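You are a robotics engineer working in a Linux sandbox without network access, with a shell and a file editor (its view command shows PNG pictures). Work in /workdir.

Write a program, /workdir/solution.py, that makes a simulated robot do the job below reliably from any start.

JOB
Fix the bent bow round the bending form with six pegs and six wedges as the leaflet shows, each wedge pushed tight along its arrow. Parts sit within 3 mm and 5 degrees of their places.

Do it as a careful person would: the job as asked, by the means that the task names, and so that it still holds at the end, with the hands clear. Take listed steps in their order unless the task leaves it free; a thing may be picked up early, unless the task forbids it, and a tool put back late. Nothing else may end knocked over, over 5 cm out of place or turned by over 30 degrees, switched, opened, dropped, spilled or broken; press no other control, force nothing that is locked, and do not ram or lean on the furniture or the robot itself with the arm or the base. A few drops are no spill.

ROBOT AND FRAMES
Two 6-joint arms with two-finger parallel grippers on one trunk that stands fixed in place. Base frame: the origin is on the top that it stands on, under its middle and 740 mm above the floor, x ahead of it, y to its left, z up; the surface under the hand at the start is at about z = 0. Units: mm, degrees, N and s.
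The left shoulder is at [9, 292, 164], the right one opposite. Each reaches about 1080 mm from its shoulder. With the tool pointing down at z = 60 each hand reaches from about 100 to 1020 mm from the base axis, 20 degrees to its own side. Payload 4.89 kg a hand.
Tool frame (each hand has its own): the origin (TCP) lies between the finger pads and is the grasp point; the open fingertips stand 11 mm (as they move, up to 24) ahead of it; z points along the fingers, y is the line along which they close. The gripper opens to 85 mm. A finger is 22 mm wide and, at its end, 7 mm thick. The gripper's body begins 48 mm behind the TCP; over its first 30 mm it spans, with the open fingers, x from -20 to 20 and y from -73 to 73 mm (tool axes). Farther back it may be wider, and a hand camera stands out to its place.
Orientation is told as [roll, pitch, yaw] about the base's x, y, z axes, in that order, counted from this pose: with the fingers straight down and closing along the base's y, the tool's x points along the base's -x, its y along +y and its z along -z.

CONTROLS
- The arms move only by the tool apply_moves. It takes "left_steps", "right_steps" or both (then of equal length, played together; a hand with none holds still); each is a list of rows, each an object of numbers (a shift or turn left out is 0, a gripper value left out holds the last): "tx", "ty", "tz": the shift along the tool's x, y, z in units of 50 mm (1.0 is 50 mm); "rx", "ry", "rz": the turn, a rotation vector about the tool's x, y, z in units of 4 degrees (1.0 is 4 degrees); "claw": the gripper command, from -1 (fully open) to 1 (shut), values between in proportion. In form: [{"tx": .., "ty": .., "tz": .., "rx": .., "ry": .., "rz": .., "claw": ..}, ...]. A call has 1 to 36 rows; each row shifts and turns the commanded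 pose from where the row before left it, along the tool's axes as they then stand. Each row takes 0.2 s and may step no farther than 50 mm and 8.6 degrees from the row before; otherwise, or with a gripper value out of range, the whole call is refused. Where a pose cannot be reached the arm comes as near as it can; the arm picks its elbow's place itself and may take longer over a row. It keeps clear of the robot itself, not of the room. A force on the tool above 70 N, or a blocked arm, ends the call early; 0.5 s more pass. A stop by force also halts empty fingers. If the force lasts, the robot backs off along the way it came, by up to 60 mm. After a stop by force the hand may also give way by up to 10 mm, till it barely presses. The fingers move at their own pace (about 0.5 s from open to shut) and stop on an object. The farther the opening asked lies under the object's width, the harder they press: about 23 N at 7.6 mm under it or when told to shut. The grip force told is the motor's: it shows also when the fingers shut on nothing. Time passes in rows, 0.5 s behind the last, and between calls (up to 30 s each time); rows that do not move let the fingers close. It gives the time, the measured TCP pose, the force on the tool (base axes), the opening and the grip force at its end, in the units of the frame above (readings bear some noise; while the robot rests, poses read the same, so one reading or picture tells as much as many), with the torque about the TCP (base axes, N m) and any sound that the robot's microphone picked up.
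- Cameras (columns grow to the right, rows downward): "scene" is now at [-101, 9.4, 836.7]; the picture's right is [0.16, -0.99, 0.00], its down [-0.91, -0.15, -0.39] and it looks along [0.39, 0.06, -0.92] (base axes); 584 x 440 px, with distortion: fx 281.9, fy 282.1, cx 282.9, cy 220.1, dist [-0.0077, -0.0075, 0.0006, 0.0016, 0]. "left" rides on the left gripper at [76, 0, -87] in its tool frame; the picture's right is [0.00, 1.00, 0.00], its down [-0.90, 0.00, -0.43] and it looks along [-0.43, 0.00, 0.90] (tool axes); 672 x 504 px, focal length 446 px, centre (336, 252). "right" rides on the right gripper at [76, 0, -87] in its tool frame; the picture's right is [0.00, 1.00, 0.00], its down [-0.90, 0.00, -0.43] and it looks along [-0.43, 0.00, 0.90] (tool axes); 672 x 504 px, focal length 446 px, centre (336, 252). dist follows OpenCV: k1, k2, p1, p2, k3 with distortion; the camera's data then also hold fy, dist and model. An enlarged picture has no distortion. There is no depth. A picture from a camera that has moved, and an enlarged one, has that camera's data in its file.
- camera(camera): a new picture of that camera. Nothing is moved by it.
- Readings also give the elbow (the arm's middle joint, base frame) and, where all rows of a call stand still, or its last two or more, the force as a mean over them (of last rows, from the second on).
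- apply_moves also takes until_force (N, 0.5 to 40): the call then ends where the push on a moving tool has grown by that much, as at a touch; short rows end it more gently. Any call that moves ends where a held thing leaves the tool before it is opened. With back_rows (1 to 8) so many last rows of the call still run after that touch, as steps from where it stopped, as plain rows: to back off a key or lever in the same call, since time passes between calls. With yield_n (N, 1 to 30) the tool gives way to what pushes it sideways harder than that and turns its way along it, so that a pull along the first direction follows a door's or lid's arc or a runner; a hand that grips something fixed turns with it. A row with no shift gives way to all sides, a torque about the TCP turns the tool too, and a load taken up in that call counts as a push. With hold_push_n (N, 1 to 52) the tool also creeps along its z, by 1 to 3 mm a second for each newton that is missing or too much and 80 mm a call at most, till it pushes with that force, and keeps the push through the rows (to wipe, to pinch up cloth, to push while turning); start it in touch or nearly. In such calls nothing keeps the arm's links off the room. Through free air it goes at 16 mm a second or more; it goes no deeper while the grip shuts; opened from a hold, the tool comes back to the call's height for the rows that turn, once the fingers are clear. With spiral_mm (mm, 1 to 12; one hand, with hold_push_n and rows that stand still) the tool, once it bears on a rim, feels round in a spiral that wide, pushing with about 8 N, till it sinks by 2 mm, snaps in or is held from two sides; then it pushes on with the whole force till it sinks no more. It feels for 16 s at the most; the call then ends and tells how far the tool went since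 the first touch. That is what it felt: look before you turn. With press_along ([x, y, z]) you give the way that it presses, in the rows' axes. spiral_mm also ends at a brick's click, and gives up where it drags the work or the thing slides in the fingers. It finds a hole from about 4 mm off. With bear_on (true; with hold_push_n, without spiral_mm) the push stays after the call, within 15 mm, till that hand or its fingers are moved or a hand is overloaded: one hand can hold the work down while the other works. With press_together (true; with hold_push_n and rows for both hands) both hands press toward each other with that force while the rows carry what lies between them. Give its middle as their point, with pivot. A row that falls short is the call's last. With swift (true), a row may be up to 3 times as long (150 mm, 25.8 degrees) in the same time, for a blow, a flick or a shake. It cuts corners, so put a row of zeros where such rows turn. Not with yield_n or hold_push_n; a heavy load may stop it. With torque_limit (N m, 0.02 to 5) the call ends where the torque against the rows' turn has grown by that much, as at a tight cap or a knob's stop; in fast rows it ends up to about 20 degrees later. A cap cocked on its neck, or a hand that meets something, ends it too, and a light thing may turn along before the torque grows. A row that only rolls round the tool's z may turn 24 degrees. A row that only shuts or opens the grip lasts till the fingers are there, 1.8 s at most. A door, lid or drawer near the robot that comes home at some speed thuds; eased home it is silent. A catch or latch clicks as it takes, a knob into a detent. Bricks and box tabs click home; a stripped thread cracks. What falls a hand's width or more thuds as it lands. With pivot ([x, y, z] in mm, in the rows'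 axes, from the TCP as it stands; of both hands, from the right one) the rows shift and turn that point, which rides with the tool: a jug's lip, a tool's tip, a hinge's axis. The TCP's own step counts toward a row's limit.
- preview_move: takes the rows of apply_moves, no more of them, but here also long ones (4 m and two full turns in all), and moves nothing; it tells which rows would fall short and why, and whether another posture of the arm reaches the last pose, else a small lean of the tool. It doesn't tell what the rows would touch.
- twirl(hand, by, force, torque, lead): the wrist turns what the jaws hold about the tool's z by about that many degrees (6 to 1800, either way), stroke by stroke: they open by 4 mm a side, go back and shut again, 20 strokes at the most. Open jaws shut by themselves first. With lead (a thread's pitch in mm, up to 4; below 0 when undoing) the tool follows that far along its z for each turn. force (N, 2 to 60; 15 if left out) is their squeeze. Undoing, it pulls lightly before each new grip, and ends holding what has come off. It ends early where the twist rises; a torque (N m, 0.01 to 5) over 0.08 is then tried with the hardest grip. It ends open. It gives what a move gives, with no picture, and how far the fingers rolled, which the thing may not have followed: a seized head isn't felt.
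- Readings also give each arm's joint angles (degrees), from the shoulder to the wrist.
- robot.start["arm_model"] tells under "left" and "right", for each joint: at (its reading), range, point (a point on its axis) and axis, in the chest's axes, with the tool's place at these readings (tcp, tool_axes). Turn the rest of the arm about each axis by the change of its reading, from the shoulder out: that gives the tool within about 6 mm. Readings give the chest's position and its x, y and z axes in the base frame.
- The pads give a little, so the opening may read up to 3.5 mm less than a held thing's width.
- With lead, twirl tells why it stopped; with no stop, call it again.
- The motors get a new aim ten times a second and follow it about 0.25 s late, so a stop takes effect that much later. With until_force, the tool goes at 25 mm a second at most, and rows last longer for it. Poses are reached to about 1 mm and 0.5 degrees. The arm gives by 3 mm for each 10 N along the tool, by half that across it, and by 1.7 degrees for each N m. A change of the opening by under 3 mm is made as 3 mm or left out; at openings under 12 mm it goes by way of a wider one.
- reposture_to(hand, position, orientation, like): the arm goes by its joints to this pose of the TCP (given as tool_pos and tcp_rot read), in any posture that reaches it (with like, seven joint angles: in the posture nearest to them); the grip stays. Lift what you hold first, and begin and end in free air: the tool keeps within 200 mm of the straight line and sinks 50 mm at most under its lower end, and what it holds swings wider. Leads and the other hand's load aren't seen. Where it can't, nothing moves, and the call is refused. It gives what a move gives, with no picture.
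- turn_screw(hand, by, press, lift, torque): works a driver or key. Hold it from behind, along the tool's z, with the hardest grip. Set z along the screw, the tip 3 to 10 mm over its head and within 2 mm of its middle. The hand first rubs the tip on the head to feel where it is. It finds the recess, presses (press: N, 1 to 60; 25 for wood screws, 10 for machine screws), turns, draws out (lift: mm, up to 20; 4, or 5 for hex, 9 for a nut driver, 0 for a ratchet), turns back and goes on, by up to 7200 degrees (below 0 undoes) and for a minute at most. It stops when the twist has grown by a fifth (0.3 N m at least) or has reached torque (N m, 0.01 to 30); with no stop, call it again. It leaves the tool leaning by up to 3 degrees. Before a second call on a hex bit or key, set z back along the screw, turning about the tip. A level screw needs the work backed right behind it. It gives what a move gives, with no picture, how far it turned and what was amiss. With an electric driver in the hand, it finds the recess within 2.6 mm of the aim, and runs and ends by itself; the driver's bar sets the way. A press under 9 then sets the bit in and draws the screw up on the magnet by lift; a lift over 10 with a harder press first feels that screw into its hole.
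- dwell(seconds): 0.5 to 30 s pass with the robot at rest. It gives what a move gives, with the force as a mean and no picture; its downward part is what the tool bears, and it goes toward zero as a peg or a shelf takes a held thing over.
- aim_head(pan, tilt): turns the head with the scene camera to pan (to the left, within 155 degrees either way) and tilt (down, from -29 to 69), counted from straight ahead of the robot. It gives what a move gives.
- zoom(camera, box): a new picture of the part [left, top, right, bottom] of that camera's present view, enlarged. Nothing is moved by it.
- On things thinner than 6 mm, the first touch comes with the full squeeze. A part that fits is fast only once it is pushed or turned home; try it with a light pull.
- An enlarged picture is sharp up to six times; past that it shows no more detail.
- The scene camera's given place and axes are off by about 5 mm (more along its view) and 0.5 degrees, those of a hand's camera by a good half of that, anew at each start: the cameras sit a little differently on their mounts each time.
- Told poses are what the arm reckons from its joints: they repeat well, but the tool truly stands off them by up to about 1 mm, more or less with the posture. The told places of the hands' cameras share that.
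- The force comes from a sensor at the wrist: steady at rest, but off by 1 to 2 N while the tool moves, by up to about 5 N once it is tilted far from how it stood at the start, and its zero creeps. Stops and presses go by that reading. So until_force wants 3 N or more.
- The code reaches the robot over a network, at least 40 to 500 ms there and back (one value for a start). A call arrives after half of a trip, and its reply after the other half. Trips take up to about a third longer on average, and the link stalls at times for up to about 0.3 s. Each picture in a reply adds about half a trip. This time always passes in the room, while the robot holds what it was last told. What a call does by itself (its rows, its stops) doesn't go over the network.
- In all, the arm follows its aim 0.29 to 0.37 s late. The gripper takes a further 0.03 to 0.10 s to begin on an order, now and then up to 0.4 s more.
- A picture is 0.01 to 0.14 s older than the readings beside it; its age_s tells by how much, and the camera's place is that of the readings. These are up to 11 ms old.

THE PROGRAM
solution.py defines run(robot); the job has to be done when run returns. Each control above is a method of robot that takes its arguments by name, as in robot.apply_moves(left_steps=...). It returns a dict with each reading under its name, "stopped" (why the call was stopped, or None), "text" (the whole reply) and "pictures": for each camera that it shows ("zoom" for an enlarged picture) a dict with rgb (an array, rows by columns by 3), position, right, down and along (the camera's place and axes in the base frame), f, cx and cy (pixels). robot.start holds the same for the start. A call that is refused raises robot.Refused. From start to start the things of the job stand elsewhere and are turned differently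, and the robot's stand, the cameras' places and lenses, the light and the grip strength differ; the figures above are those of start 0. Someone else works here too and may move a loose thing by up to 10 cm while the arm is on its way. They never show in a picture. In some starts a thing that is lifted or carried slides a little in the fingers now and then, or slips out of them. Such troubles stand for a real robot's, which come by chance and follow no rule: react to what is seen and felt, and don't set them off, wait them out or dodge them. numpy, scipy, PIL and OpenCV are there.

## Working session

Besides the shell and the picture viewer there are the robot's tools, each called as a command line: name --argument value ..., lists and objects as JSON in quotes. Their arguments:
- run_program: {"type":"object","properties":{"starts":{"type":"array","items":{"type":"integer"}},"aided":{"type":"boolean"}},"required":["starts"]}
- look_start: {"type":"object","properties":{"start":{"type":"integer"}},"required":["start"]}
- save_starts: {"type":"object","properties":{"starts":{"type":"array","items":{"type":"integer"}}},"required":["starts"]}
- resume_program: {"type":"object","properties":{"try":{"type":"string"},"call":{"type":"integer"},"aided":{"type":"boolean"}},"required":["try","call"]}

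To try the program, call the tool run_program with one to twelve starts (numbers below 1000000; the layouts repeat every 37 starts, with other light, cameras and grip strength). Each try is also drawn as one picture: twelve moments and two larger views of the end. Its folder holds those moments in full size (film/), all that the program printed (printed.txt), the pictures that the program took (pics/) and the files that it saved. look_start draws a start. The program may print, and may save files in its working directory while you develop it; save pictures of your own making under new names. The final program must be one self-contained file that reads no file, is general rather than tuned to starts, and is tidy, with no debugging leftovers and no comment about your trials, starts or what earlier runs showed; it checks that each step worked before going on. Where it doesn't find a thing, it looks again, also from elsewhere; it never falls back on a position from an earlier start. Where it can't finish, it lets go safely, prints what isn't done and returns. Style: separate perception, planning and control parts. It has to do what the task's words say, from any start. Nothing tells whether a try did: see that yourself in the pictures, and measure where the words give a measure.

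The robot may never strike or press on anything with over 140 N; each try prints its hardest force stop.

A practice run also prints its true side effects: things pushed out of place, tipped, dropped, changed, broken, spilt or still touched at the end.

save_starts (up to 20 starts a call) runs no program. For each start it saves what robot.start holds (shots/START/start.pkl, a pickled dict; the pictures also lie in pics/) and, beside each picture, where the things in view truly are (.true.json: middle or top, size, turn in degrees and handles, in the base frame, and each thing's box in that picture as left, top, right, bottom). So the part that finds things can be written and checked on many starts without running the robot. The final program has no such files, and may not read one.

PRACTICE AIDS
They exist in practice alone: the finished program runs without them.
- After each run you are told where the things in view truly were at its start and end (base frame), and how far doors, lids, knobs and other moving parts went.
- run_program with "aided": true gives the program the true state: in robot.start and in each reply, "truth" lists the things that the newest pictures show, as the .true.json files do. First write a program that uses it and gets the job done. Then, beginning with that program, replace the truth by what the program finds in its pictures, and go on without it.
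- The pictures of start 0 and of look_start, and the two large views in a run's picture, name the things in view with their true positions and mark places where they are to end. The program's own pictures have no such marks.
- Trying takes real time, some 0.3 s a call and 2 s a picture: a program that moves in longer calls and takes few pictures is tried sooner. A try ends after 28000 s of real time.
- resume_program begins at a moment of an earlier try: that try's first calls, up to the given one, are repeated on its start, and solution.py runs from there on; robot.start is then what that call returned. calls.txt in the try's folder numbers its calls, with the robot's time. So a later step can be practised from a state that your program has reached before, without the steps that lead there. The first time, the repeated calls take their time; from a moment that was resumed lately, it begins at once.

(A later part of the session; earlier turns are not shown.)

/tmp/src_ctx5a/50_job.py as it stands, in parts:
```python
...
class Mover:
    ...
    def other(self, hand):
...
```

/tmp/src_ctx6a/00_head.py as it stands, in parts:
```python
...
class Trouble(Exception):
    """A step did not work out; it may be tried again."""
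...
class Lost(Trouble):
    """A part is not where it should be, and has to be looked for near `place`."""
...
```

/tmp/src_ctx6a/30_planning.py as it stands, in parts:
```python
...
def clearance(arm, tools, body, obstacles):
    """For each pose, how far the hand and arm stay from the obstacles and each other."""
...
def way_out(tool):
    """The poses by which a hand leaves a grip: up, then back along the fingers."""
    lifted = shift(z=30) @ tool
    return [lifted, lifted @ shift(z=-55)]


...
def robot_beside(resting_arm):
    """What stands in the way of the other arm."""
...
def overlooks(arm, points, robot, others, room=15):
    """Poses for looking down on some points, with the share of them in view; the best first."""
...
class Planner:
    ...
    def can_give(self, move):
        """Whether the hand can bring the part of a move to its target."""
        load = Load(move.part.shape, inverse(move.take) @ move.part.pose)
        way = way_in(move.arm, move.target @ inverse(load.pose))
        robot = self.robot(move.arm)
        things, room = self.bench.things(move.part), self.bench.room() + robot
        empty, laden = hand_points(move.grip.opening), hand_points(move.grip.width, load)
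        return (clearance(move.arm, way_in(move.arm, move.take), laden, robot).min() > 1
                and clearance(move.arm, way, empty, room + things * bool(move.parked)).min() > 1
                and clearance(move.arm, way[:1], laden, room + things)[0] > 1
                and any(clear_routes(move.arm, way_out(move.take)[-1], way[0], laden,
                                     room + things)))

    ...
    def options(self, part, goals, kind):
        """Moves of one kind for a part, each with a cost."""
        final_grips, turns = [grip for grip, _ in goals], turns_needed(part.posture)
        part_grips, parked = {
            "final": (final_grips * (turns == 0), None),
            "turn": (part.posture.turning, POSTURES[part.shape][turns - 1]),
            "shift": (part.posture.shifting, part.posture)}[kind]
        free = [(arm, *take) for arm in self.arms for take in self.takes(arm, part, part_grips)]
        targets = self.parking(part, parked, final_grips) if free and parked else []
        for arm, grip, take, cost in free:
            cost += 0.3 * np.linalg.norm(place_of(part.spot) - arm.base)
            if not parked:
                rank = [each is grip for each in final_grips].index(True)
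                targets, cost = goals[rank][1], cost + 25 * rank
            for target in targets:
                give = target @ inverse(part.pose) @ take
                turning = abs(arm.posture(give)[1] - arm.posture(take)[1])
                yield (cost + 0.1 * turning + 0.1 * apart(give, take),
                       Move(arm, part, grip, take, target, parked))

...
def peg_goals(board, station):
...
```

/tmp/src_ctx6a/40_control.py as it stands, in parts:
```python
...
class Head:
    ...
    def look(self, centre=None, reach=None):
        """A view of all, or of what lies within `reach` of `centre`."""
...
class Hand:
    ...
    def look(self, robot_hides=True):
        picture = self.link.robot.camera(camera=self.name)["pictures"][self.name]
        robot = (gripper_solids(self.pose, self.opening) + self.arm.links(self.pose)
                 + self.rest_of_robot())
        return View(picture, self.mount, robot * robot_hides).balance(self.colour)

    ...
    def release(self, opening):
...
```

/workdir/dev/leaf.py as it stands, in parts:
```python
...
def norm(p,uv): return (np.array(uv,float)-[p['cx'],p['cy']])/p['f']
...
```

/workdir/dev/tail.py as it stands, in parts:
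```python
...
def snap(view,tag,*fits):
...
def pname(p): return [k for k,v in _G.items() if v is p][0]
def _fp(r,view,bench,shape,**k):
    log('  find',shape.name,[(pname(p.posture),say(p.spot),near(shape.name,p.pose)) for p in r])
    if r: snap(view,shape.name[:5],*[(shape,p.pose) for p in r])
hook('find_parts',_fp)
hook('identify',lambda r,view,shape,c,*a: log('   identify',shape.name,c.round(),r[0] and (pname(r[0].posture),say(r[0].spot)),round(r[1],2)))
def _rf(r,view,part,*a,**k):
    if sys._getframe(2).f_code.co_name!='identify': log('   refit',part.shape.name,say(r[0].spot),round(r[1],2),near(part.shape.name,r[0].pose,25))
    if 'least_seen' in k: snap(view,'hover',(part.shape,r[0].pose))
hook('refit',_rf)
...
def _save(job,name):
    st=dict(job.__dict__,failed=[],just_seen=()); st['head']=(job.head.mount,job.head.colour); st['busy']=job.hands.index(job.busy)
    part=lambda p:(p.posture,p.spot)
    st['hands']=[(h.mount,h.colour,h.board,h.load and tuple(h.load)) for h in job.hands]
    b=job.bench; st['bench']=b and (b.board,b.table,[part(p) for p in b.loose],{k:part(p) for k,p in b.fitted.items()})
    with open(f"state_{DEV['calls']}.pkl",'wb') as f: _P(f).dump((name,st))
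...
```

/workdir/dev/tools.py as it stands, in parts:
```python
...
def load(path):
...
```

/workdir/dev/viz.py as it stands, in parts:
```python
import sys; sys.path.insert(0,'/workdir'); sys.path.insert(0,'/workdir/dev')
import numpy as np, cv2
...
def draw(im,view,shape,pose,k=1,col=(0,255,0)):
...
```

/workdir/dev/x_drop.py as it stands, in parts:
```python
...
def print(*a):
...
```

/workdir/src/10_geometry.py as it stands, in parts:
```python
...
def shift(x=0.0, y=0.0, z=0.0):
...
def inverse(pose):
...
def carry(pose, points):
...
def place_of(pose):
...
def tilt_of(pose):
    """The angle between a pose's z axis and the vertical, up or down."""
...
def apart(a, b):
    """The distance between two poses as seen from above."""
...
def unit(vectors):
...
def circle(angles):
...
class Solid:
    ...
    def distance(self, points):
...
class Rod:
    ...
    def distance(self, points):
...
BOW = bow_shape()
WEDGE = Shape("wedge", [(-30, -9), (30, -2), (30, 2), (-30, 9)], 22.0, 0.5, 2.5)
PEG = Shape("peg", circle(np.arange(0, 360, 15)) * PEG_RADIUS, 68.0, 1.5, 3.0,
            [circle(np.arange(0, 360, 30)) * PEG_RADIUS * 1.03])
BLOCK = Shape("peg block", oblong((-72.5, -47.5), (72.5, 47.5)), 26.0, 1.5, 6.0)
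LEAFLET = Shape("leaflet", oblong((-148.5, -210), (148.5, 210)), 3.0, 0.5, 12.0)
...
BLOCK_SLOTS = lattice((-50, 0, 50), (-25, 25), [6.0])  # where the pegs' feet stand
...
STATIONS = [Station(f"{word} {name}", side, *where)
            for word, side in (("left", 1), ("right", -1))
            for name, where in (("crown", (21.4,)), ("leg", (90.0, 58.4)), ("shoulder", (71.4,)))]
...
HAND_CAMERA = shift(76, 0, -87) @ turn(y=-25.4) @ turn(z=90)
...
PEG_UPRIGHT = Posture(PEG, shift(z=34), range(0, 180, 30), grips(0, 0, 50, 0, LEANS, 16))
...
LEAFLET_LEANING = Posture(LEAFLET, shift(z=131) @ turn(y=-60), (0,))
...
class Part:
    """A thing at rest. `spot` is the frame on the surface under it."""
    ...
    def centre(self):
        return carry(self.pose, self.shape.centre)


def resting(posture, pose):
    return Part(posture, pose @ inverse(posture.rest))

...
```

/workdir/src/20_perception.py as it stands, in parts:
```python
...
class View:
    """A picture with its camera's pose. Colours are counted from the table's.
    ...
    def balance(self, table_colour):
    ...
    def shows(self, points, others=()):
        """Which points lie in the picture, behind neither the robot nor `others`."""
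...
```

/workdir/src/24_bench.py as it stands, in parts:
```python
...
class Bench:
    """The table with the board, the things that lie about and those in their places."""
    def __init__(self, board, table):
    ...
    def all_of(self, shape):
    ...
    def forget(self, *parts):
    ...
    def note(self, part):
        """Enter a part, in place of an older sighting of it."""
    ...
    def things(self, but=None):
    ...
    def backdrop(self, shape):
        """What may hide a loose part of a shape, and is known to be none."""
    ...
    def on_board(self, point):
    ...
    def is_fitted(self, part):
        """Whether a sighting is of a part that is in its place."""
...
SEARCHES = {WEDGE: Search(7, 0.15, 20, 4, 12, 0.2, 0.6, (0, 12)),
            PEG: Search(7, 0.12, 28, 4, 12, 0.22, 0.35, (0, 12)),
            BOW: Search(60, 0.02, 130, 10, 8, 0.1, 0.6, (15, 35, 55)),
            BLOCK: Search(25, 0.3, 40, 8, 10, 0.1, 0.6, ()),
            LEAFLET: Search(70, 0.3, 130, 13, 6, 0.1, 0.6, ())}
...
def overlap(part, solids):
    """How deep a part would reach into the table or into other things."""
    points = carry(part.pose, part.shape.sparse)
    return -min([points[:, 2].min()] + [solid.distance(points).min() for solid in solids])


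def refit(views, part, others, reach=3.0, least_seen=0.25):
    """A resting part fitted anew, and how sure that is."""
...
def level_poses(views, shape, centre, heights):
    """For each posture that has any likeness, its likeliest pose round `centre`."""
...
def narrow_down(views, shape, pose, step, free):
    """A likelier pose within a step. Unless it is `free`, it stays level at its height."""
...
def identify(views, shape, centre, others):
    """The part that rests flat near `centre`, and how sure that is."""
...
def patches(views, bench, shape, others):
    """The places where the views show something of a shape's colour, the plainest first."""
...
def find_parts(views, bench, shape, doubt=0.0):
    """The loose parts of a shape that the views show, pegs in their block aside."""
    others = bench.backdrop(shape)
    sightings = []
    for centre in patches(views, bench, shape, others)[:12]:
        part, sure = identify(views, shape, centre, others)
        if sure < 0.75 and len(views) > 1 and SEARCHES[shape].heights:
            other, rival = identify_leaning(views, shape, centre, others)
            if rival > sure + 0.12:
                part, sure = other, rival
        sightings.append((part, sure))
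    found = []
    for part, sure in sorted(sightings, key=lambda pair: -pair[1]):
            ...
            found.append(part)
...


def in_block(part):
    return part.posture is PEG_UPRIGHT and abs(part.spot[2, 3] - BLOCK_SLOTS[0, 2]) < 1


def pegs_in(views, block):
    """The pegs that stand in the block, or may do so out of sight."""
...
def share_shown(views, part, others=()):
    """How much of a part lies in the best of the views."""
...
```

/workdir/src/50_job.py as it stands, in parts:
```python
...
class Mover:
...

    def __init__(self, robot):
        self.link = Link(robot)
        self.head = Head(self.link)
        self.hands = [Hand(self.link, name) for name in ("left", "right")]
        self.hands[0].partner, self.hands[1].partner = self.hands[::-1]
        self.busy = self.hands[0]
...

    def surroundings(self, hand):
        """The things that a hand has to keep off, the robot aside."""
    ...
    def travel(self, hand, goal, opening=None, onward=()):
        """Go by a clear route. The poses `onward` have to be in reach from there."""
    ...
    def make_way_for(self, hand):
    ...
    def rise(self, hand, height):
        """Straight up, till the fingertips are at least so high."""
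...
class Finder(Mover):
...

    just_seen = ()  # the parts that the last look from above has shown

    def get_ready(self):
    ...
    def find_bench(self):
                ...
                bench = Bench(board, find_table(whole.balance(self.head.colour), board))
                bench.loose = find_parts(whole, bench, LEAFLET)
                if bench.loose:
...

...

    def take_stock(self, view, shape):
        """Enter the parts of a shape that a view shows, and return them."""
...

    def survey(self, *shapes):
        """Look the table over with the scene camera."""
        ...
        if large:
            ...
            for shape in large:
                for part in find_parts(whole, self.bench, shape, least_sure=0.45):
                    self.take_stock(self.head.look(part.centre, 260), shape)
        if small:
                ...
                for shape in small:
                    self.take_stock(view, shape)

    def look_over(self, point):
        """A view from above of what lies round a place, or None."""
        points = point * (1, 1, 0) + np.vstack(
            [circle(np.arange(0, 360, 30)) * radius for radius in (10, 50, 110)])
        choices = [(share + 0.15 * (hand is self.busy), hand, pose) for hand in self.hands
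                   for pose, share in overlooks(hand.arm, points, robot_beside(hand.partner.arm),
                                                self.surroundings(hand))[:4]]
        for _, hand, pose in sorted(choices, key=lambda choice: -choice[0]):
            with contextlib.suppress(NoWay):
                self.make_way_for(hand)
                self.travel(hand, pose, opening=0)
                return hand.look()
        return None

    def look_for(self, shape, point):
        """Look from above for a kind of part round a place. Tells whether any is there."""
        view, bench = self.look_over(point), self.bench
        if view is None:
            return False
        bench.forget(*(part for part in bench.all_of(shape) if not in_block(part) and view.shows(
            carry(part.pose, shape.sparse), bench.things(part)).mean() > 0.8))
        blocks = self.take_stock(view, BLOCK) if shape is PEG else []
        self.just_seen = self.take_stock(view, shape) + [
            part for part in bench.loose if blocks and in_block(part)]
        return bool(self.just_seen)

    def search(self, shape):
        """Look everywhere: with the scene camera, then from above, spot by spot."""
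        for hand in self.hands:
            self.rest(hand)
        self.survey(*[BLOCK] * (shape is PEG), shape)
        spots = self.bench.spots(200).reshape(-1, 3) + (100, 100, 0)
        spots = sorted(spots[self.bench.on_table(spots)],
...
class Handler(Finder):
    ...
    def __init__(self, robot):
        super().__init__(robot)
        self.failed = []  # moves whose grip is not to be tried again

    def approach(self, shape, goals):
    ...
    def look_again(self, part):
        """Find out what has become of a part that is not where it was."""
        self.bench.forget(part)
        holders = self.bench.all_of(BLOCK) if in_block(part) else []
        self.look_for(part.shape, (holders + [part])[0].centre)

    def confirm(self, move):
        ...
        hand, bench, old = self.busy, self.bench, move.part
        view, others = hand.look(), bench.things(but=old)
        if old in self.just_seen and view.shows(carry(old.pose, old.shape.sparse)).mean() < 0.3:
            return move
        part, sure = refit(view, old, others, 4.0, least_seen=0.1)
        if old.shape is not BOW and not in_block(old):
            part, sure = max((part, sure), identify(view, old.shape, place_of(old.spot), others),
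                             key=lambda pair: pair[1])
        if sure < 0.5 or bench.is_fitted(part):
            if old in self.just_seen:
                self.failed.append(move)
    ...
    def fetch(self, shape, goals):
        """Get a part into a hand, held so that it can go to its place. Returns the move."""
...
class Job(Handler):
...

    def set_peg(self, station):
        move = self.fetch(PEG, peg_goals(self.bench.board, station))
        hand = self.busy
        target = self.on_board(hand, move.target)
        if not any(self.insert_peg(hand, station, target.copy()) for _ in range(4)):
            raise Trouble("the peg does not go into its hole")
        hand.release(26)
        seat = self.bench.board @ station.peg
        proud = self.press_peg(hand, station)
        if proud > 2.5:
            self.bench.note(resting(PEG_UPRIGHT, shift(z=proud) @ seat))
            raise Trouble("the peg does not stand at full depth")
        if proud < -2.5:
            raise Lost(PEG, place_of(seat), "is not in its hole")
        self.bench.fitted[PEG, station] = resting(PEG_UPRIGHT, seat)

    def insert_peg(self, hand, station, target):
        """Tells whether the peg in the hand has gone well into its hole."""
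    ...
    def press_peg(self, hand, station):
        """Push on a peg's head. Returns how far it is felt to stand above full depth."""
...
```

View /tmp/m.png

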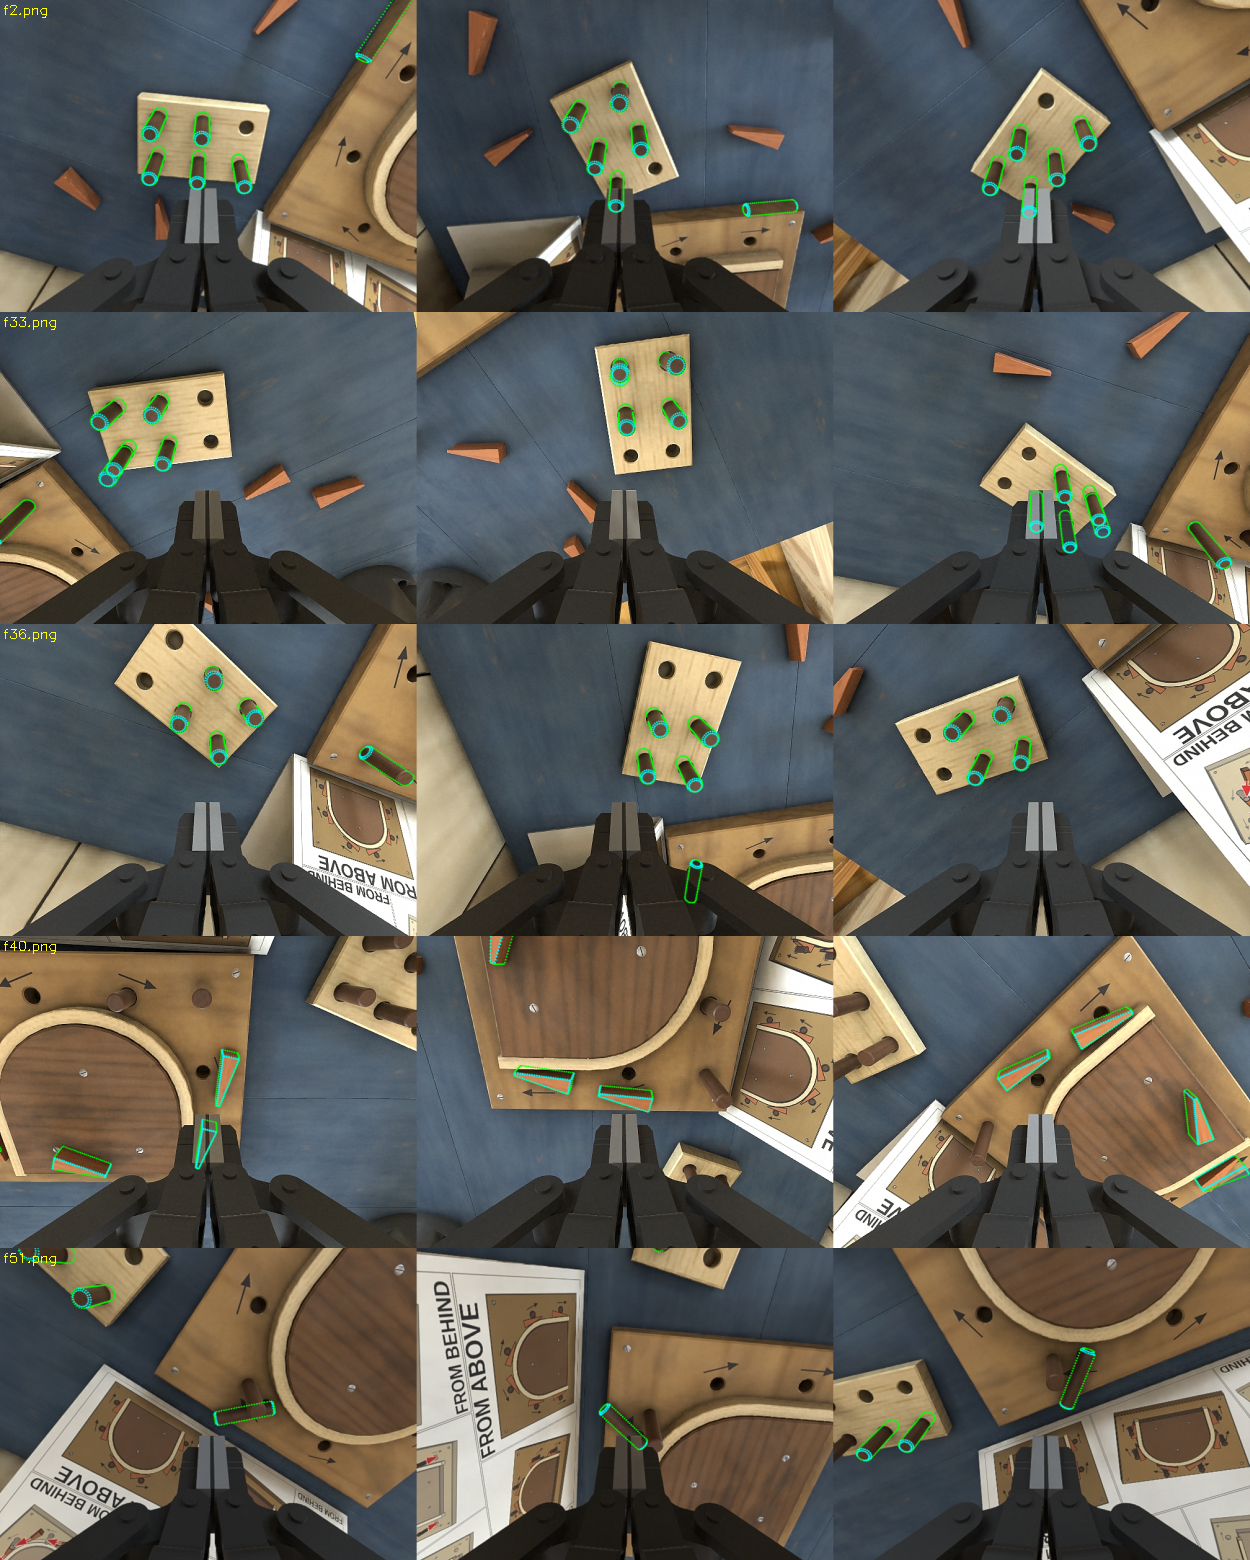

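```bash
cd /workdir && python3 - <<'EOF'
p='src/24_bench.py'; s=open(p).read()
s=s.replace('''    points = carry(part.pose, part.shape.sparse)
    return -min([points[:, 2].min()] + [solid.distance(points).min() for solid in solids])
''','''    middles = [np.r_[piece.mean(0), 0] for piece in part.shape.pieces]
    points = carry(part.pose, np.vstack([part.shape.sparse, middles]))
    return -min([points[:, 2].min()] + [solid.distance(points).min() for solid in solids])
''')
s=s.replace('''    sightings = []
    for centre in patches''','''    sightings = [refit(views, resting(PEG_UPRIGHT, bench.board @ station.peg), others, 2.0)
                 for station in STATIONS if shape is PEG]
    for centre in patches''')
s=s.replace("abs(part.spot[2, 3] - BLOCK_SLOTS[0, 2]) < 1","abs(part.spot[2, 3] - BLOCK_SLOTS[0, 2]) < 0.3")
open(p,'w').write(s)

p='src/50_job.py'; s=open(p).read()
def rep(a,b):
    global s
    assert s.count(a)==1,(a,s.count(a))
    s=s.replace(a,b)
rep('''    just_seen = ()  # the parts that the last look from above has shown
''','''    def __init__(self, robot):
        super().__init__(robot)
        self.just_seen = []  # the parts that the last look from above has shown
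        self.refuted = []  # parts that were not there for a closer look or for the fingers
''')
rep("find_parts(whole, bench, LEAFLET)","find_parts([whole], bench, LEAFLET)")
a=s.index('    def take_stock'); b=s.index('    def survey')
s=s[:a]+'''    def take_stock(self, views, shape):
        """Enter the parts of a shape that the views show, and return them."""
        found = [part for part in find_parts(views, self.bench, shape)
                 if sum(part.is_like(other) for other in self.refuted) < 2]
        for part in found:
            self.bench.note(part)
            if shape is BLOCK:
                self.bench.forget(*filter(in_block, self.bench.loose))
                self.bench.loose += pegs_in(views, part)
        return found

'''+s[b:]
rep('''                for part in find_parts(whole, self.bench, shape, least_sure=0.45):
                    self.take_stock(self.head.look(part.centre, 260), shape)''','''                for part in find_parts([whole], self.bench, shape, doubt=0.15):
                    self.take_stock([self.head.look(part.centre, 260)], shape)''')
rep("self.take_stock(view, shape)\n\n    def look_over","self.take_stock([view], shape)\n\n    def look_over")
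a=s.index('    def look_over'); b=s.index('    def search')
s=s[:a]+'''    def look_over(self, point):
        """Up to three views from above, taken well apart, of what lies round a place."""
        points = point * (1, 1, 0) + np.vstack(
            [circle(np.arange(0, 360, 30)) * radius for radius in (10, 50, 110)])
        choices = [(share + 0.15 * (hand is self.busy), hand, pose) for hand in self.hands
                   for pose, share in overlooks(hand.arm, points, robot_beside(hand.partner.arm),
                                                self.surroundings(hand))]
        views = []
        for merit, hand, pose in sorted(choices, key=lambda choice: -choice[0]):
            if not views or (len(views) < 3 and hand is self.busy and merit > 0.5 and all(
                    apart(view.pose, pose @ HAND_CAMERA) > 100 for view in views)):
                with contextlib.suppress(NoWay):
                    self.make_way_for(hand)
                    self.travel(hand, pose, opening=0)
                    views.append(hand.look())
        return views

    def look_for(self, shape, point):
        """Look from above for a kind of part round a place. Tells whether any is there."""
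        views, bench = self.look_over(point), self.bench
        if not views:
            return False
        bench.forget(*(part for part in bench.all_of(shape) if not in_block(part)
                       and share_shown(views, part, bench.things(part)) > 0.8))
        blocks = self.take_stock(views, BLOCK) if shape is PEG else []
        self.just_seen = self.take_stock(views, shape) + [
            part for part in bench.loose if blocks and in_block(part)]
        return bool(self.just_seen)

'''+s[b:]
rep('''        self.survey(*[BLOCK] * (shape is PEG), shape)
''','''        self.refuted.clear()
        self.survey(BLOCK, shape)
''')
rep('''        self.bench.forget(part)
        holders =''','''        self.bench.forget(part)
        self.refuted.append(part)
        holders =''')
rep('''        view, others = hand.look(), bench.things(but=old)
        if old in self.just_seen and view.shows(carry(old.pose, old.shape.sparse)).mean() < 0.3:
            return move
        part, sure = refit(view, old, others, 4.0, least_seen=0.1)
        if old.shape is not BOW and not in_block(old):
            part, sure = max((part, sure), identify(view, old.shape, place_of(old.spot), others),
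                             key=lambda pair: pair[1])
        if sure < 0.5 or bench.is_fitted(part):
''','''        views, others = [hand.look()], bench.things(but=old)
        if old in self.just_seen and share_shown(views, old) < 0.3:
            return move
        part, sure = refit(views, old, others, 4.0, least_seen=0.1)
        if old.shape is not BOW and not in_block(old) and tilt_of(old.spot) < 1:
            part, sure = max((part, sure), identify(views, old.shape, place_of(old.spot), others),
                             key=lambda pair: pair[1])
        if sure < (0.5 if in_block(old) else SEARCHES[old.shape].sure - 0.1) or bench.is_fitted(part):
''')
rep('''        move = self.fetch(PEG, peg_goals(self.bench.board, station))
        hand = self.busy
        target = self.on_board(hand, move.target)
        if not any(self.insert_peg(hand, station, target.copy()) for _ in range(4)):
            raise Trouble("the peg does not go into its hole")
        hand.release(26)
        seat = self.bench.board @ station.peg
        proud = self.press_peg(hand, station)
''','''        seat = resting(PEG_UPRIGHT, self.bench.board @ station.peg)
        if not any(peg.is_like(seat) for peg in self.bench.all_of(PEG)):
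            self.place_peg(station)
        self.bench.forget(*(peg for peg in self.bench.all_of(PEG) if peg.is_like(seat)))
        proud = self.press_peg(station)
''')
rep('''            self.bench.note(resting(PEG_UPRIGHT, shift(z=proud) @ seat))
''','''            self.bench.note(resting(PEG_UPRIGHT, shift(z=proud) @ seat.pose))
''')
rep('''            raise Lost(PEG, place_of(seat), "is not in its hole")
        self.bench.fitted[PEG, station] = resting(PEG_UPRIGHT, seat)
''','''            raise Lost(PEG, seat.centre, "is not in its hole")
        self.bench.fitted[PEG, station] = seat

    def place_peg(self, station):
        move = self.fetch(PEG, peg_goals(self.bench.board, station))
        hand = self.busy
        target = self.on_board(hand, move.target)
        if not any(self.insert_peg(hand, station, target.copy()) for _ in range(4)):
            raise Trouble("the peg does not go into its hole")
        hand.release(26)
        self.rise(hand, 95)
''')
open(p,'w').write(s)
EOF
grep -n "def press_peg" -A 14 src/50_job.py
```

```text
423:    def press_peg(self, hand, station):
424-        """Push on a peg's head. Returns how far it is felt to stand above full depth."""
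425-        head = carry(hand.board @ station.peg, (0, 0, PEG.height / 2 + FINGERTIP))
426-        home = hand_down(*head, yaw_of(hand.pose @ FINGERS_DOWN))
427-        self.rise(hand, 95)
428-        hand.move(shift(z=22) @ home, opening=0)
429-        hand.move(shift(z=-6) @ home, pace=3, touch=10)
430-        proud = hand.pose[2, 3] - home[2, 3]
431-        self.rise(hand, 100)
432-        return proud
433-
434-    # ---- the wedges
435-
436-    def drive_wedge(self, station):
437-        """Bring a wedge to a station if none is there, and see that it ends tight."""
```

```bash
cd /workdir && python3 - <<'EOF'
p='src/50_job.py'; s=open(p).read()
old=open('/tmp/src_ctx6a/50_job.py').read()
a=s.index('    def set_peg'); b=s.index('    def insert_peg')
a0=old.index('    def set_peg'); b0=old.index('    def insert_peg')
s=s[:a]+old[a0:b0]+s[b:]
open(p,'w').write(s)
p='src/10_geometry.py'; s=open(p).read()
s=s.replace('''        return carry(self.pose, self.shape.centre)
''','''        return carry(self.pose, self.shape.centre)

    def is_like(self, other):
        return self.posture is other.posture and apart(self.spot, other.spot) < 12
''')
open(p,'w').write(s)
p='dev/tail.py'; s=open(p).read()
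s=s.replace('''def _fp(r,view,bench,shape,**k):''','''def _fp(r,views,bench,shape,**k):''')
s=s.replace('''    if r: snap(view,shape.name[:5],*[(shape,p.pose) for p in r])''','''    if r:
        for i,view in enumerate(views): snap(view,shape.name[:5]+str(i),*[(shape,p.pose) for p in r])''')
s=s.replace('''def _rf(r,view,part,*a,**k):
    if sys._getframe(2).f_code.co_name!='identify':''','''def _rf(r,views,part,*a,**k):
    if sys._getframe(2).f_code.co_name not in('identify','<listcomp>','find_parts'):''')
s=s.replace("snap(view,'hover'","snap(views[0],'hover'")
s=s.replace("failed=[],just_seen=())","failed=[],just_seen=[],refuted=[])")
open(p,'w').write(s)
EOF
sed -n '/def set_peg/,/def insert_peg/p' src/50_job.py; cat dev/survey.py dev/t_fit.py dev/layouts.py dev/tools.py; ls shots | wc -l; ls shots/0 shots/0/pics
```

```text
    def set_peg(self, station):
        move = self.fetch(PEG, peg_goals(self.bench.board, station))
        hand = self.busy
        target = self.on_board(hand, move.target)
        if not any(self.insert_peg(hand, station, target.copy()) for _ in range(4)):
            raise Trouble("the peg does not go into its hole")
        hand.release(26)
        seat = self.bench.board @ station.peg
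        proud = self.press_peg(hand, station)
        if proud > 2.5:
            self.bench.note(resting(PEG_UPRIGHT, shift(z=proud) @ seat))
            raise Trouble("the peg does not stand at full depth")
        if proud < -2.5:
            raise Lost(PEG, place_of(seat), "is not in its hole")
        self.bench.fitted[PEG, station] = resting(PEG_UPRIGHT, seat)

    def insert_peg(self, hand, station, target):
import json,pickle,numpy as np,cv2
for s in range(37):
    T={}
    st=pickle.load(open(f'shots/{s}/start.pkl','rb'))
    things=[]
    for c in ['scene','left','right']:
        for t in json.load(open(f'shots/{s}/pics/000_{c}.true.json'))['things']:
            if not any(t['name']==u['name'] and t['centre']==u['centre'] for u in things): things.append(t)
    print('==',s,'L',st['left_tool_pos'],st['left_tcp_rot'],'R',st['right_tool_pos'],st['right_tcp_rot'],st['head pan, tilt'])
    for t in things:
        if t['name'] in('walnut peg','cherry wedge'): continue
        print('   ',t['name'],t['centre'],t['size'],t['yaw'])
    print('    wedges',[(int(t['centre'][0]),int(t['centre'][1]),int(t['yaw'])) for t in things if t['name']=='cherry wedge'], set(tuple(t['size']) for t in things if t['name'] in ('cherry wedge','walnut peg')))
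ims=[pickle.load(open(f'shots/{s}/start.pkl','rb'))['pictures']['scene']['rgb'] for s in range(36)]
for k in range(3):
    g=np.vstack([np.hstack([im[:380] for im in ims[k*12+r*3:k*12+r*3+3]]) for r in range(4)])
    cv2.imwrite(f'dev/scenes{k}.png',g[...,::-1])
from viz import *
import pickle,time
M=pickle.load(open('dev/ba.pkl','rb'))[0]
outs=[]
def V(n,side):
    pic=load(f'runs/005_start0/pics/{n}_{side}.png'); v=View(pic,step_pose(M[side]),tool_of(pic),85); v.balance(table_colour([v])); return v,pic['rgb'].copy()
for n in('018','020'):
    v,im=V(n,'left'); t=time.time()
    p,s=sweep(v,BOW,shift(z=10),(350,410),60,5,np.arange(0,360,4)); t1=time.time()
    f=fit_shape(v,BOW,p,(8,8,0,0,0,5),5); print(n,say(p),round(s,2),say(f.pose),f[1:],carry(f.pose,(9.5,0,0)),colour_share(v,BOW,f.pose),round(t1-t,2),round(time.time()-t1,2))
    draw(im,v,BOW,f.pose); outs.append(im)
W=[(35,-287,-110),(294,-237,-19),(582,-257,-153),(583,-368,63),(164,-78,24),(190,-370,0)]
for n in('022','026','030','033','037','039','041'):
    v,im=V(n,'right')
    for w in W:
        if not v.shows(np.array([w[0],w[1],11.])): continue
        t=time.time()
        p,s=sweep(v,WEDGE,shift(z=11),(w[0]+5,w[1]-7),20,2,np.arange(0,360,8)); t1=time.time()
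        f=fit_shape(v,WEDGE,p,(4,4,0,0,0,8),3); print(n,w,say(p),round(s,2),say(f.pose),np.round(f[1:],2),round(colour_share(v,WEDGE,f.pose),2),round(t1-t,2),round(time.time()-t1,2))
        draw(im,v,WEDGE,f.pose)
    if n in('030','033','041','037'):
        p,s=sweep(v,BLOCK,shift(z=13),(440,-240),40,4,np.arange(0,180,4))
        f=fit_shape(v,BLOCK,p,(8,8,0,0,0,5),4); print(n,'block',say(p),round(s,2),say(f.pose),f[1:],colour_share(v,BLOCK,f.pose))
        draw(im,v,BLOCK,f.pose)
        for sl in BLOCK_SLOTS:
            g=fit_shape(v,PEG,shift(*carry(f.pose,sl)[:2],40),(1.5,1.5,0,0,0,0),2); print('   peg',say(g.pose),np.round(g[1:],2),round(colour_share(v,PEG,g.pose),2))
            draw(im,v,PEG,g.pose)
    outs.append(im)
cv2.imwrite('dev/a.png',np.vstack([np.hstack(outs[i:i+3]) for i in(0,3,6)])[...,::-1])
from viz import *
import json,glob,pickle
def truth(s):
    out=[]
    for f in sorted(glob.glob(f'shots/{s}/pics/*.true.json')):
        for t in json.load(open(f))['things']:
            if not any(o['name']==t['name'] and o['centre']==t['centre'] for o in out): out.append(t)
    return out
if __name__=='__main__':
  for s in range(37):
    T=truth(s); st=pickle.load(open(f'shots/{s}/start.pkl','rb')); v=View(st['pictures']['scene'],np.eye(4))
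    b=find_board(v,(350,0),250,np.arange(-20,21,2))
    line=f"{s:2d} B({b[0,3]:.0f},{b[1,3]:.0f}) "
    for t in T:
        if 'bow' in t['name']:
            h=t['yaw']+90; c=np.array(t['centre'][:2])+97.7*circle(np.array(h))[:2]
            line+=f"bow({t['centre'][0]:.0f},{t['centre'][1]:.0f},h{wrap(h):.0f}) r={np.hypot(c[0]-60,c[1]-420):.0f} "
    line+='W:'+' '.join(f"({t['centre'][0]:.0f},{t['centre'][1]:.0f}){'*' if np.hypot(t['centre'][0]-60,t['centre'][1]+420)<270 else ''}{'m' if np.hypot(*t['centre'][:2])<160 else ''}" for t in T if 'wedge' in t['name'])
    print(line)
import numpy as np, cv2, json
def load(path):
    d=json.load(open(path.replace('.png','.json')))
    for k in ('position','right','down','along'): d[k]=np.array(d[k],float)
    d['rgb']=cv2.imread(path)[...,::-1].copy()
    return d
def proj(p,P):
    d=np.asarray(P,float)-p['position']; z=d@p['along']
    return np.stack([p['cx']+p['f']*(d@p['right'])/z,p['cy']+p.get('fy',p['f'])*(d@p['down'])/z],-1)
def ray(p,uv):
    uv=np.asarray(uv,float)
    return p['along']+((uv[...,:1]-p['cx'])/p['f'])*p['right']+((uv[...,1:]-p['cy'])/p.get('fy',p['f']))*p['down']
def onplane(p,uv,z):
    r=ray(p,uv); return p['position']+r*((z-p['position'][2])/r[...,2:])
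def ortho(p,z,x0,x1,y0,y1,res):
    xs=np.arange(x1,x0,-res); ys=np.arange(y1,y0,-res)
    X,Y=np.meshgrid(xs,ys,indexing='ij')
    uv=proj(p,np.stack([X,Y,np.full_like(X,z)],-1)).astype(np.float32)
    return cv2.remap(p['rgb'],uv[...,0],uv[...,1],cv2.INTER_CUBIC)
def tri(ps,uvs):
    A=np.zeros((3,3));b=np.zeros(3)
    for p,uv in zip(ps,uvs):
        r=ray(p,uv); r/=np.linalg.norm(r); M=np.eye(3)-np.outer(r,r); A+=M; b+=M@p['position']
    return np.linalg.solve(A,b)
from scipy.spatial.transform import Rotation as Rot
def corrected(p,m):
    A=np.stack([p['right'],p['down'],p['along']],1)
    A2=A@Rot.from_rotvec(np.radians(m[3:6])).as_matrix()
    q=dict(p); q.update(position=p['position']+A@m[:3],right=A2[:,0],down=A2[:,1],along=A2[:,2]); return q
def orthof(p,c,yaw,z,x0,x1,y0,y1,res,grid=10):
    xs=np.arange(x1,x0,-res); ys=np.arange(y1,y0,-res)
    X,Y=np.meshgrid(xs,ys,indexing='ij'); a=np.radians(yaw)
    uv=proj(p,np.stack([c[0]+X*np.cos(a)-Y*np.sin(a),c[1]+X*np.sin(a)+Y*np.cos(a),np.full_like(X,z)],-1)).astype(np.float32)
    im=cv2.remap(p['rgb'],uv[...,0],uv[...,1],cv2.INTER_CUBIC)
    if grid:
        for x in np.arange(np.ceil(x0/grid)*grid,x1,grid):
            for y in np.arange(np.ceil(y0/grid)*grid,y1,grid):
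                cv2.circle(im,(int(round((y1-y)/res)),int(round((x1-x)/res))),1,(255,255,0) if x==0 or y==0 else (0,255,0),-1)
    return im
37
shots/0:
pics
start.pkl

shots/0/pics:
000_left.json
000_left.png
000_left.true.json
000_right.json
000_right.png
000_right.true.json
000_scene.json
000_scene.png
000_scene.true.json
```

```bash
cd /workdir && python3 - <<'EOF'
def edit(p,*pairs):
    s=open(p).read()
    for a,b in pairs:
        assert s.count(a)==1,(p,a,s.count(a))
        s=s.replace(a,b)
    open(p,'w').write(s)
edit('src/30_planning.py',
('''    """The poses by which a hand leaves a grip: up, then back along the fingers."""
    lifted = shift(z=30) @ tool
''','''    """The poses by which a hand leaves a grip: up between the jaws, then back along them."""
    closing = tool[:3, 1]
    lifted = shift(*30 * unit((0, 0, 1) - closing * closing[2])) @ tool
'''),
('''        empty, laden = hand''','''        beside_target = room + things if move.parked else room
        empty, laden = hand'''),
("clearance(move.arm, way, empty, room + things * bool(move.parked))","clearance(move.arm, way, empty, beside_target)"),
('''(final_grips * (turns == 0), None)''','''([] if turns else final_grips, None)'''))
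edit('src/40_control.py',
('''        return View(picture, self.mount, robot * robot_hides).balance(self.colour)''',
'''        return View(picture, self.mount, robot if robot_hides else []).balance(self.colour)'''))
edit('src/50_job.py',
('''        self.failed = []  # moves whose grip is not to be tried again
''','''        self.failed = []
'''))
EOF
./build.sh; ls runs | tr '\n' ' '; ls runs/022_start50 | grep -v jpg | tr '\n' ' '; ls runs/022_start50/pics | grep zoom | head -60 | tr '\n' ' '; grep -n "zoom" runs/022_start50/log.txt | cut -c1-100 | head -30; cat runs/022_start50/pics/$(ls runs/022_start50/pics | grep zoom.json | head -1)
```

```text
002_start1 004_start0 005_start0 006_start0 007_start0 008_start25 009_start25 010_start25 011_start25 012_start25 013_start0 014_start0 015_start0 016_start25 017_start14 018_start0 018_start12 018_start22 018_start8 019_start0 020_start39 020_start40 020_start42 020_start50 020_start60 020_start61 021_start13 021_start24 022_start50 022_start60 022_start61 022_start64 022_start65 022_start71 023_start1 023_start12 023_start13 023_start14 023_start22 023_start24 023_start25 023_start8 024_start0 024_start1 024_start12 024_start13 024_start14 024_start22 024_start24 024_start8 025_start0 025_start12 025_start13 025_start14 025_start22 025_start24 025_start25 025_start8 calls.txt film film.png log.txt pics printed.txt solution.py state_101.pkl state_120.pkl state_137.pkl state_154.pkl state_171.pkl state_190.pkl state_206.pkl state_234.pkl state_267.pkl state_297.pkl state_306.pkl state_336.pkl state_366.pkl state_401.pkl state_419.pkl state_66.pkl 010_zoom.json 010_zoom.png 011_zoom.json 011_zoom.png 012_zoom.json 012_zoom.png 013_zoom.json 013_zoom.png 014_zoom.json 014_zoom.png 015_zoom.json 015_zoom.png 016_zoom.json 016_zoom.png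 018_zoom.json 018_zoom.png 019_zoom.json 019_zoom.png 020_zoom.json 020_zoom.png 069_zoom.json 069_zoom.png 070_zoom.json 070_zoom.png 071_zoom.json 071_zoom.png 072_zoom.json 072_zoom.png 073_zoom.json 073_zoom.png 075_zoom.json 075_zoom.png 076_zoom.json 076_zoom.png 077_zoom.json 077_zoom.png 078_zoom.json 078_zoom.png 079_zoom.json 079_zoom.png 080_zoom.json 080_zoom.png 6: 8 zoom find_bench<get_ready<attempt {'camera': 'scene', 'box': [0, 0, 583, 439]}
12: 9 zoom survey<get_ready<attempt {'camera': 'scene', 'box': [0, 0, 583, 439]}
17: 10 zoom survey<get_ready<attempt {'camera': 'scene', 'box': [294, 140, 439, 259]}
33: 11 zoom survey<get_ready<attempt {'camera': 'scene', 'box': [93, 166, 267, 303]}
36: 12 zoom survey<get_ready<attempt {'camera': 'scene', 'box': [322, 218, 483, 375]}
44: 13 zoom survey<get_ready<attempt {'camera': 'scene', 'box': [194, 208, 345, 357]}
50: 14 zoom survey<get_ready<attempt {'camera': 'scene', 'box': [72, 198, 244, 340]}
52: 15 zoom survey<get_ready<attempt {'camera': 'scene', 'box': [326, 144, 454, 249]}
57: 16 zoom survey<get_ready<attempt {'camera': 'scene', 'box': [223, 137, 345, 237]}
59: 17 zoom survey<get_ready<attempt {'camera': 'scene', 'box': [124, 130, 260, 226]}
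89: 56 zoom get_ready<attempt<g {'camera': 'scene', 'box': [228, 176, 335, 272]}
91: 57 zoom survey<get_ready<attempt {'camera': 'scene', 'box': [0, 0, 583, 439]}
96: 58 zoom survey<get_ready<attempt {'camera': 'scene', 'box': [209, 97, 359, 208]}
101: 59 zoom survey<get_ready<attempt {'camera': 'scene', 'box': [296, 138, 441, 256]}
117: 60 zoom survey<get_ready<attempt {'camera': 'scene', 'box': [95, 164, 268, 300]}
120: 61 zoom survey<get_ready<attempt {'camera': 'scene', 'box': [324, 216, 484, 371]}
128: 62 zoom survey<get_ready<attempt {'camera': 'scene', 'box': [197, 206, 347, 353]}
134: 63 zoom survey<get_ready<attempt {'camera': 'scene', 'box': [76, 196, 246, 336]}
136: 64 zoom survey<get_ready<attempt {'camera': 'scene', 'box': [328, 142, 455, 246]}
141: 65 zoom survey<get_ready<attempt {'camera': 'scene', 'box': [225, 135, 346, 235]}
143: 66 zoom survey<get_ready<attempt {'camera': 'scene', 'box': [126, 129, 261, 224]}
{"position": [-94.7, 7.6, 841.9], "right": [0.1154, -0.9933, 0.0], "down": [-0.8789, -0.1021, -0.466], "along": [0.4629, 0.0538, -0.8848], "f": 225.7, "cx": 284.4, "cy": 222.8, "age_s": 0.083}
```

```bash
cd /workdir && cat > dev/t_survey.py <<'EOF'
from fdata import *
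from fdata import _U
import sys,multiprocessing,re
class U(_U):
    def persistent_load(s,k): return None if k=='link' else super().persistent_load(k)
def one(run):
    f=min(glob.glob(run+'/state_*.pkl'),key=lambda f:int(re.findall(r'\d+',f)[-1]),default=None)
    if not f: return None
    name,st=U(open(f,'rb')).load()
    if name!='find the parts': return None
    mount,colour=st['head']; b=st['bench']; ref=[Part(*p) for p in b[2]]
    Z=sorted(glob.glob(run+'/pics/*zoom.png')); Z=Z[:21] if len(Z)>=21 else Z
    V=[View(load(z),mount).balance(colour) for z in Z[-10:]]
    bench=Bench(*b[:2]); out=[]
    for shape,v in zip((LEAFLET,BLOCK,BOW),V[1:4]):
        w=find_parts([V[0]],bench,shape,doubt=0.15); c=find_parts([v],bench,shape)
        if not w: out.append('whole misses '+shape.name)
        for p in c:
            bench.note(p)
            if shape is BLOCK: bench.loose+=pegs_in([v],p)
    for v in V[4:]:
        for p in find_parts([v],bench,WEDGE): bench.note(p)
    for p in ref:
        d=min([np.linalg.norm(p.centre-q.centre) for q in bench.all_of(p.shape)],default=999)
        if d>2: out.append(f'ref {p.shape.name} {p.centre.round()} d {d:.0f}')
    for q in bench.loose:
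        if min([np.linalg.norm(p.centre-q.centre) for p in ref if p.shape is q.shape],default=999)>2: out.append(f'new {q.shape.name} {q.centre.round()}')
    return f"{run} nz {len(Z)} W{len(bench.all_of(WEDGE))} P{len(bench.all_of(PEG))} {out}"
if __name__=='__main__':
    cv2.setNumThreads(1)
    with multiprocessing.Pool(2) as P:
        for l in P.imap(one,sorted(sum((glob.glob(a) for a in sys.argv[1:]),[]))):
            if l: print(l,flush=True)
EOF
export OMP_NUM_THREADS=1 OPENBLAS_NUM_THREADS=1; time python3 dev/t_survey.py 'runs/020_*' 'runs/022_*' 'runs/023_*' 'runs/018_*'
```

```text
runs/018_start0 nz 21 W6 P6 ['ref leaflet [595.  76. 131.] d 999']
runs/018_start12 nz 21 W6 P6 ['ref leaflet [626.  10. 131.] d 999']
runs/018_start22 nz 21 W6 P6 ['ref leaflet [613.  -6. 131.] d 11', 'ref wedge [ 644. -314.    5.] d 8', 'new leaflet [613.   6. 131.]', 'new wedge [ 639. -311.   11.]']
runs/018_start8 nz 21 W5 P6 ['ref leaflet [622. -48. 131.] d 999']
runs/020_start39 nz 21 W6 P6 ['ref leaflet [626.  53. 131.] d 999']
runs/020_start40 nz 21 W6 P6 ['ref leaflet [622.  57. 131.] d 8', 'new leaflet [630.  59. 131.]']
runs/020_start42 nz 21 W5 P6 ['ref leaflet [613. -45. 131.] d 20', 'new leaflet [629. -58. 131.]']
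runs/020_start50 nz 21 W7 P6 ['ref leaflet [599.  63. 131.] d 999']
runs/020_start60 nz 21 W6 P6 []
runs/020_start61 nz 21 W6 P6 ['ref leaflet [629. -22. 131.] d 999']
runs/022_start50 nz 21 W6 P6 ['ref leaflet [599.  63. 131.] d 999']
runs/022_start60 nz 21 W6 P6 ['ref leaflet [606.  36. 131.] d 20', 'new leaflet [625.  42. 131.]']
runs/022_start61 nz 21 W6 P6 ['ref leaflet [629. -22. 131.] d 999']
runs/022_start64 nz 21 W6 P6 ['ref leaflet [563.  63. 131.] d 15', 'new leaflet [577.  63. 131.]']
runs/022_start65 nz 21 W6 P6 ['ref leaflet [614.  58. 131.] d 999']
runs/022_start71 nz 21 W6 P6 []
runs/023_start1 nz 21 W6 P6 ['ref leaflet [632.  64. 131.] d 999']
runs/023_start12 nz 21 W6 P6 ['ref leaflet [626.  10. 131.] d 999']
runs/023_start13 nz 21 W6 P6 ['ref leaflet [602.  58. 131.] d 999']
runs/023_start14 nz 21 W6 P6 ['ref leaflet [610.  65. 131.] d 999']
runs/023_start22 nz 21 W7 P6 ['ref leaflet [613.  -4. 131.] d 11', 'new leaflet [613.   7. 131.]']
runs/023_start24 nz 21 W6 P6 ['ref leaflet [635. -25. 131.] d 999']
runs/023_start25 nz 21 W6 P6 ['ref leaflet [593.  58. 131.] d 999']
runs/023_start8 nz 21 W6 P6 ['ref leaflet [622. -48. 131.] d 999']
real	1m14.199s
user	2m18.741s
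sys	0m1.864s
```

```bash
cd /workdir && cat > /tmp/tl.py <<'EOF'
import sys; sys.path.insert(0,'/workdir/dev')
from t_survey import *
ims=[]
for run in ['runs/023_start1','runs/022_start60','runs/020_start42','runs/022_start64']:
    f=min(glob.glob(run+'/state_*.pkl'),key=lambda f:int(re.findall(r'\d+',f)[-1]))
    name,st=U(open(f,'rb')).load(); mount,colour=st['head']; b=st['bench']; ref=[Part(*p) for p in b[2] if p[0] is LEAFLET_LEANING]
    Z=sorted(glob.glob(run+'/pics/*zoom.png'))[:21]; V=[View(load(z),mount).balance(colour) for z in Z[-10:]]
    bench=Bench(*b[:2]); row=[]
    for v in V[:2]:
        o=bench.backdrop(LEAFLET); im=rgb(v)
        draw(im,v,LEAFLET,ref[0].pose,col=(0,0,255))
        for c in patches([v],bench,LEAFLET,o)[:1]:
            for posture,pose in level_poses([v],LEAFLET,c,[0]):
                pose=narrow_down([v],LEAFLET,pose,13,False); p,s=refit([v],resting(posture,pose),o,6.5)
                print(run,say(p.pose),round(s,2),round(overlap(p,o),1),say(inverse(bench.board)@p.pose)); draw(im,v,LEAFLET,p.pose)
        row.append(cv2.resize(im,(584,440)))
    ims.append(np.vstack(row))
cv2.imwrite('/tmp/m.png',cv2.resize(np.hstack(ims),None,fx=0.8,fy=0.8,interpolation=cv2.INTER_AREA))
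EOF
python3 /tmp/tl.py; python3 - <<'EOF'
import json
for s in (1,23,5,27):
    for t in json.load(open(f'/workdir/shots/{s}/pics/000_scene.true.json'))['things']:
        if t['name'] not in('walnut peg','cherry wedge'): print(s,{k:v for k,v in t.items() if k!='box'})
EOF
```

```text
runs/023_start1 (624.4,63.8,131.0) yaw 0.3 tilt 60.0 0.89 -2.4 (272.3,17.7,131.0) yaw -0.0 tilt 60.0
runs/023_start1 (632.4,60.5,131.0) yaw 0.1 tilt 60.0 0.45 -2.4 (280.3,14.4,131.0) yaw -0.2 tilt 60.0
runs/022_start60 (619.9,39.7,131.0) yaw 0.2 tilt 60.0 0.84 -2.4 (268.1,-5.5,131.0) yaw 0.2 tilt 60.0
runs/022_start60 (625.5,42.2,131.0) yaw 0.5 tilt 60.0 0.68 -2.4 (273.7,-3.0,131.0) yaw 0.5 tilt 60.0
runs/020_start42 (214.6,-692.5,131.0) yaw -9.1 tilt 60.0 0.13 -2.4 (-138.9,-637.0,131.0) yaw -9.2 tilt 60.0
runs/020_start42 (628.7,-58.4,131.0) yaw 1.6 tilt 60.0 0.67 -2.4 (276.5,-3.7,131.0) yaw 1.5 tilt 60.0
runs/022_start64 (570.9,70.0,131.0) yaw 0.5 tilt 60.0 0.91 -2.4 (269.1,-25.7,131.0) yaw 0.3 tilt 60.0
runs/022_start64 (577.1,63.4,131.0) yaw 0.6 tilt 60.0 0.64 -2.4 (275.2,-32.3,131.0) yaw 0.5 tilt 60.0
1 {'name': 'bent oak bow', 'centre': [340.0, 397.0, 10.0], 'size': [228.0, 209.0, 20.0], 'yaw': 170.0, 'tilt': 0, 'foot_top_z': [0.0, 20.0]}
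1 {'name': 'leaflet', 'centre': [643.0, 61.0, 133.0], 'size': [420.0, 193.0, 265.0], 'yaw': -90.0, 'tilt': 0, 'foot_top_z': [0.0, 265.0]}
1 {'name': 'peg block', 'centre': [440.0, -221.0, 13.0], 'size': [145.0, 95.0, 26.0], 'yaw': -91.0, 'tilt': 0, 'foot_top_z': [0.0, 26.0]}
23 {'name': 'bent oak bow', 'centre': [372.0, 429.0, 10.0], 'size': [228.0, 209.0, 20.0], 'yaw': 91.0, 'tilt': 0, 'foot_top_z': [0.0, 20.0]}
23 {'name': 'leaflet', 'centre': [635.0, 38.0, 133.0], 'size': [420.0, 193.0, 265.0], 'yaw': -90.0, 'tilt': 0, 'foot_top_z': [0.0, 265.0]}
23 {'name': 'peg block', 'centre': [505.0, -281.0, 13.0], 'size': [145.0, 95.0, 26.0], 'yaw': -72.0, 'tilt': 0, 'foot_top_z': [0.0, 26.0]}
5 {'name': 'bent oak bow', 'centre': [367.0, 299.0, 10.0], 'size': [228.0, 209.0, 20.0], 'yaw': -79.0, 'tilt': 0, 'foot_top_z': [0.0, 20.0]}
5 {'name': 'leaflet', 'centre': [639.0, -52.0, 133.0], 'size': [420.0, 193.0, 265.0], 'yaw': -89.0, 'tilt': 0, 'foot_top_z': [0.0, 265.0]}
5 {'name': 'peg block', 'centre': [456.0, -366.0, 13.0], 'size': [145.0, 95.0, 26.0], 'yaw': -77.0, 'tilt': 0, 'foot_top_z': [0.0, 26.0]}
27 {'name': 'bent oak bow', 'centre': [261.0, 425.0, 10.0], 'size': [228.0, 209.0, 20.0], 'yaw': -161.0, 'tilt': 0, 'foot_top_z': [0.0, 20.0]}
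27 {'name': 'leaflet', 'centre': [588.0, 68.0, 133.0], 'size': [420.0, 193.0, 265.0], 'yaw': -90.0, 'tilt': 0, 'foot_top_z': [0.0, 265.0]}
27 {'name': 'peg block', 'centre': [353.0, -211.0, 13.0], 'size': [145.0, 95.0, 26.0], 'yaw': -73.0, 'tilt': 0, 'foot_top_z': [0.0, 26.0]}
```

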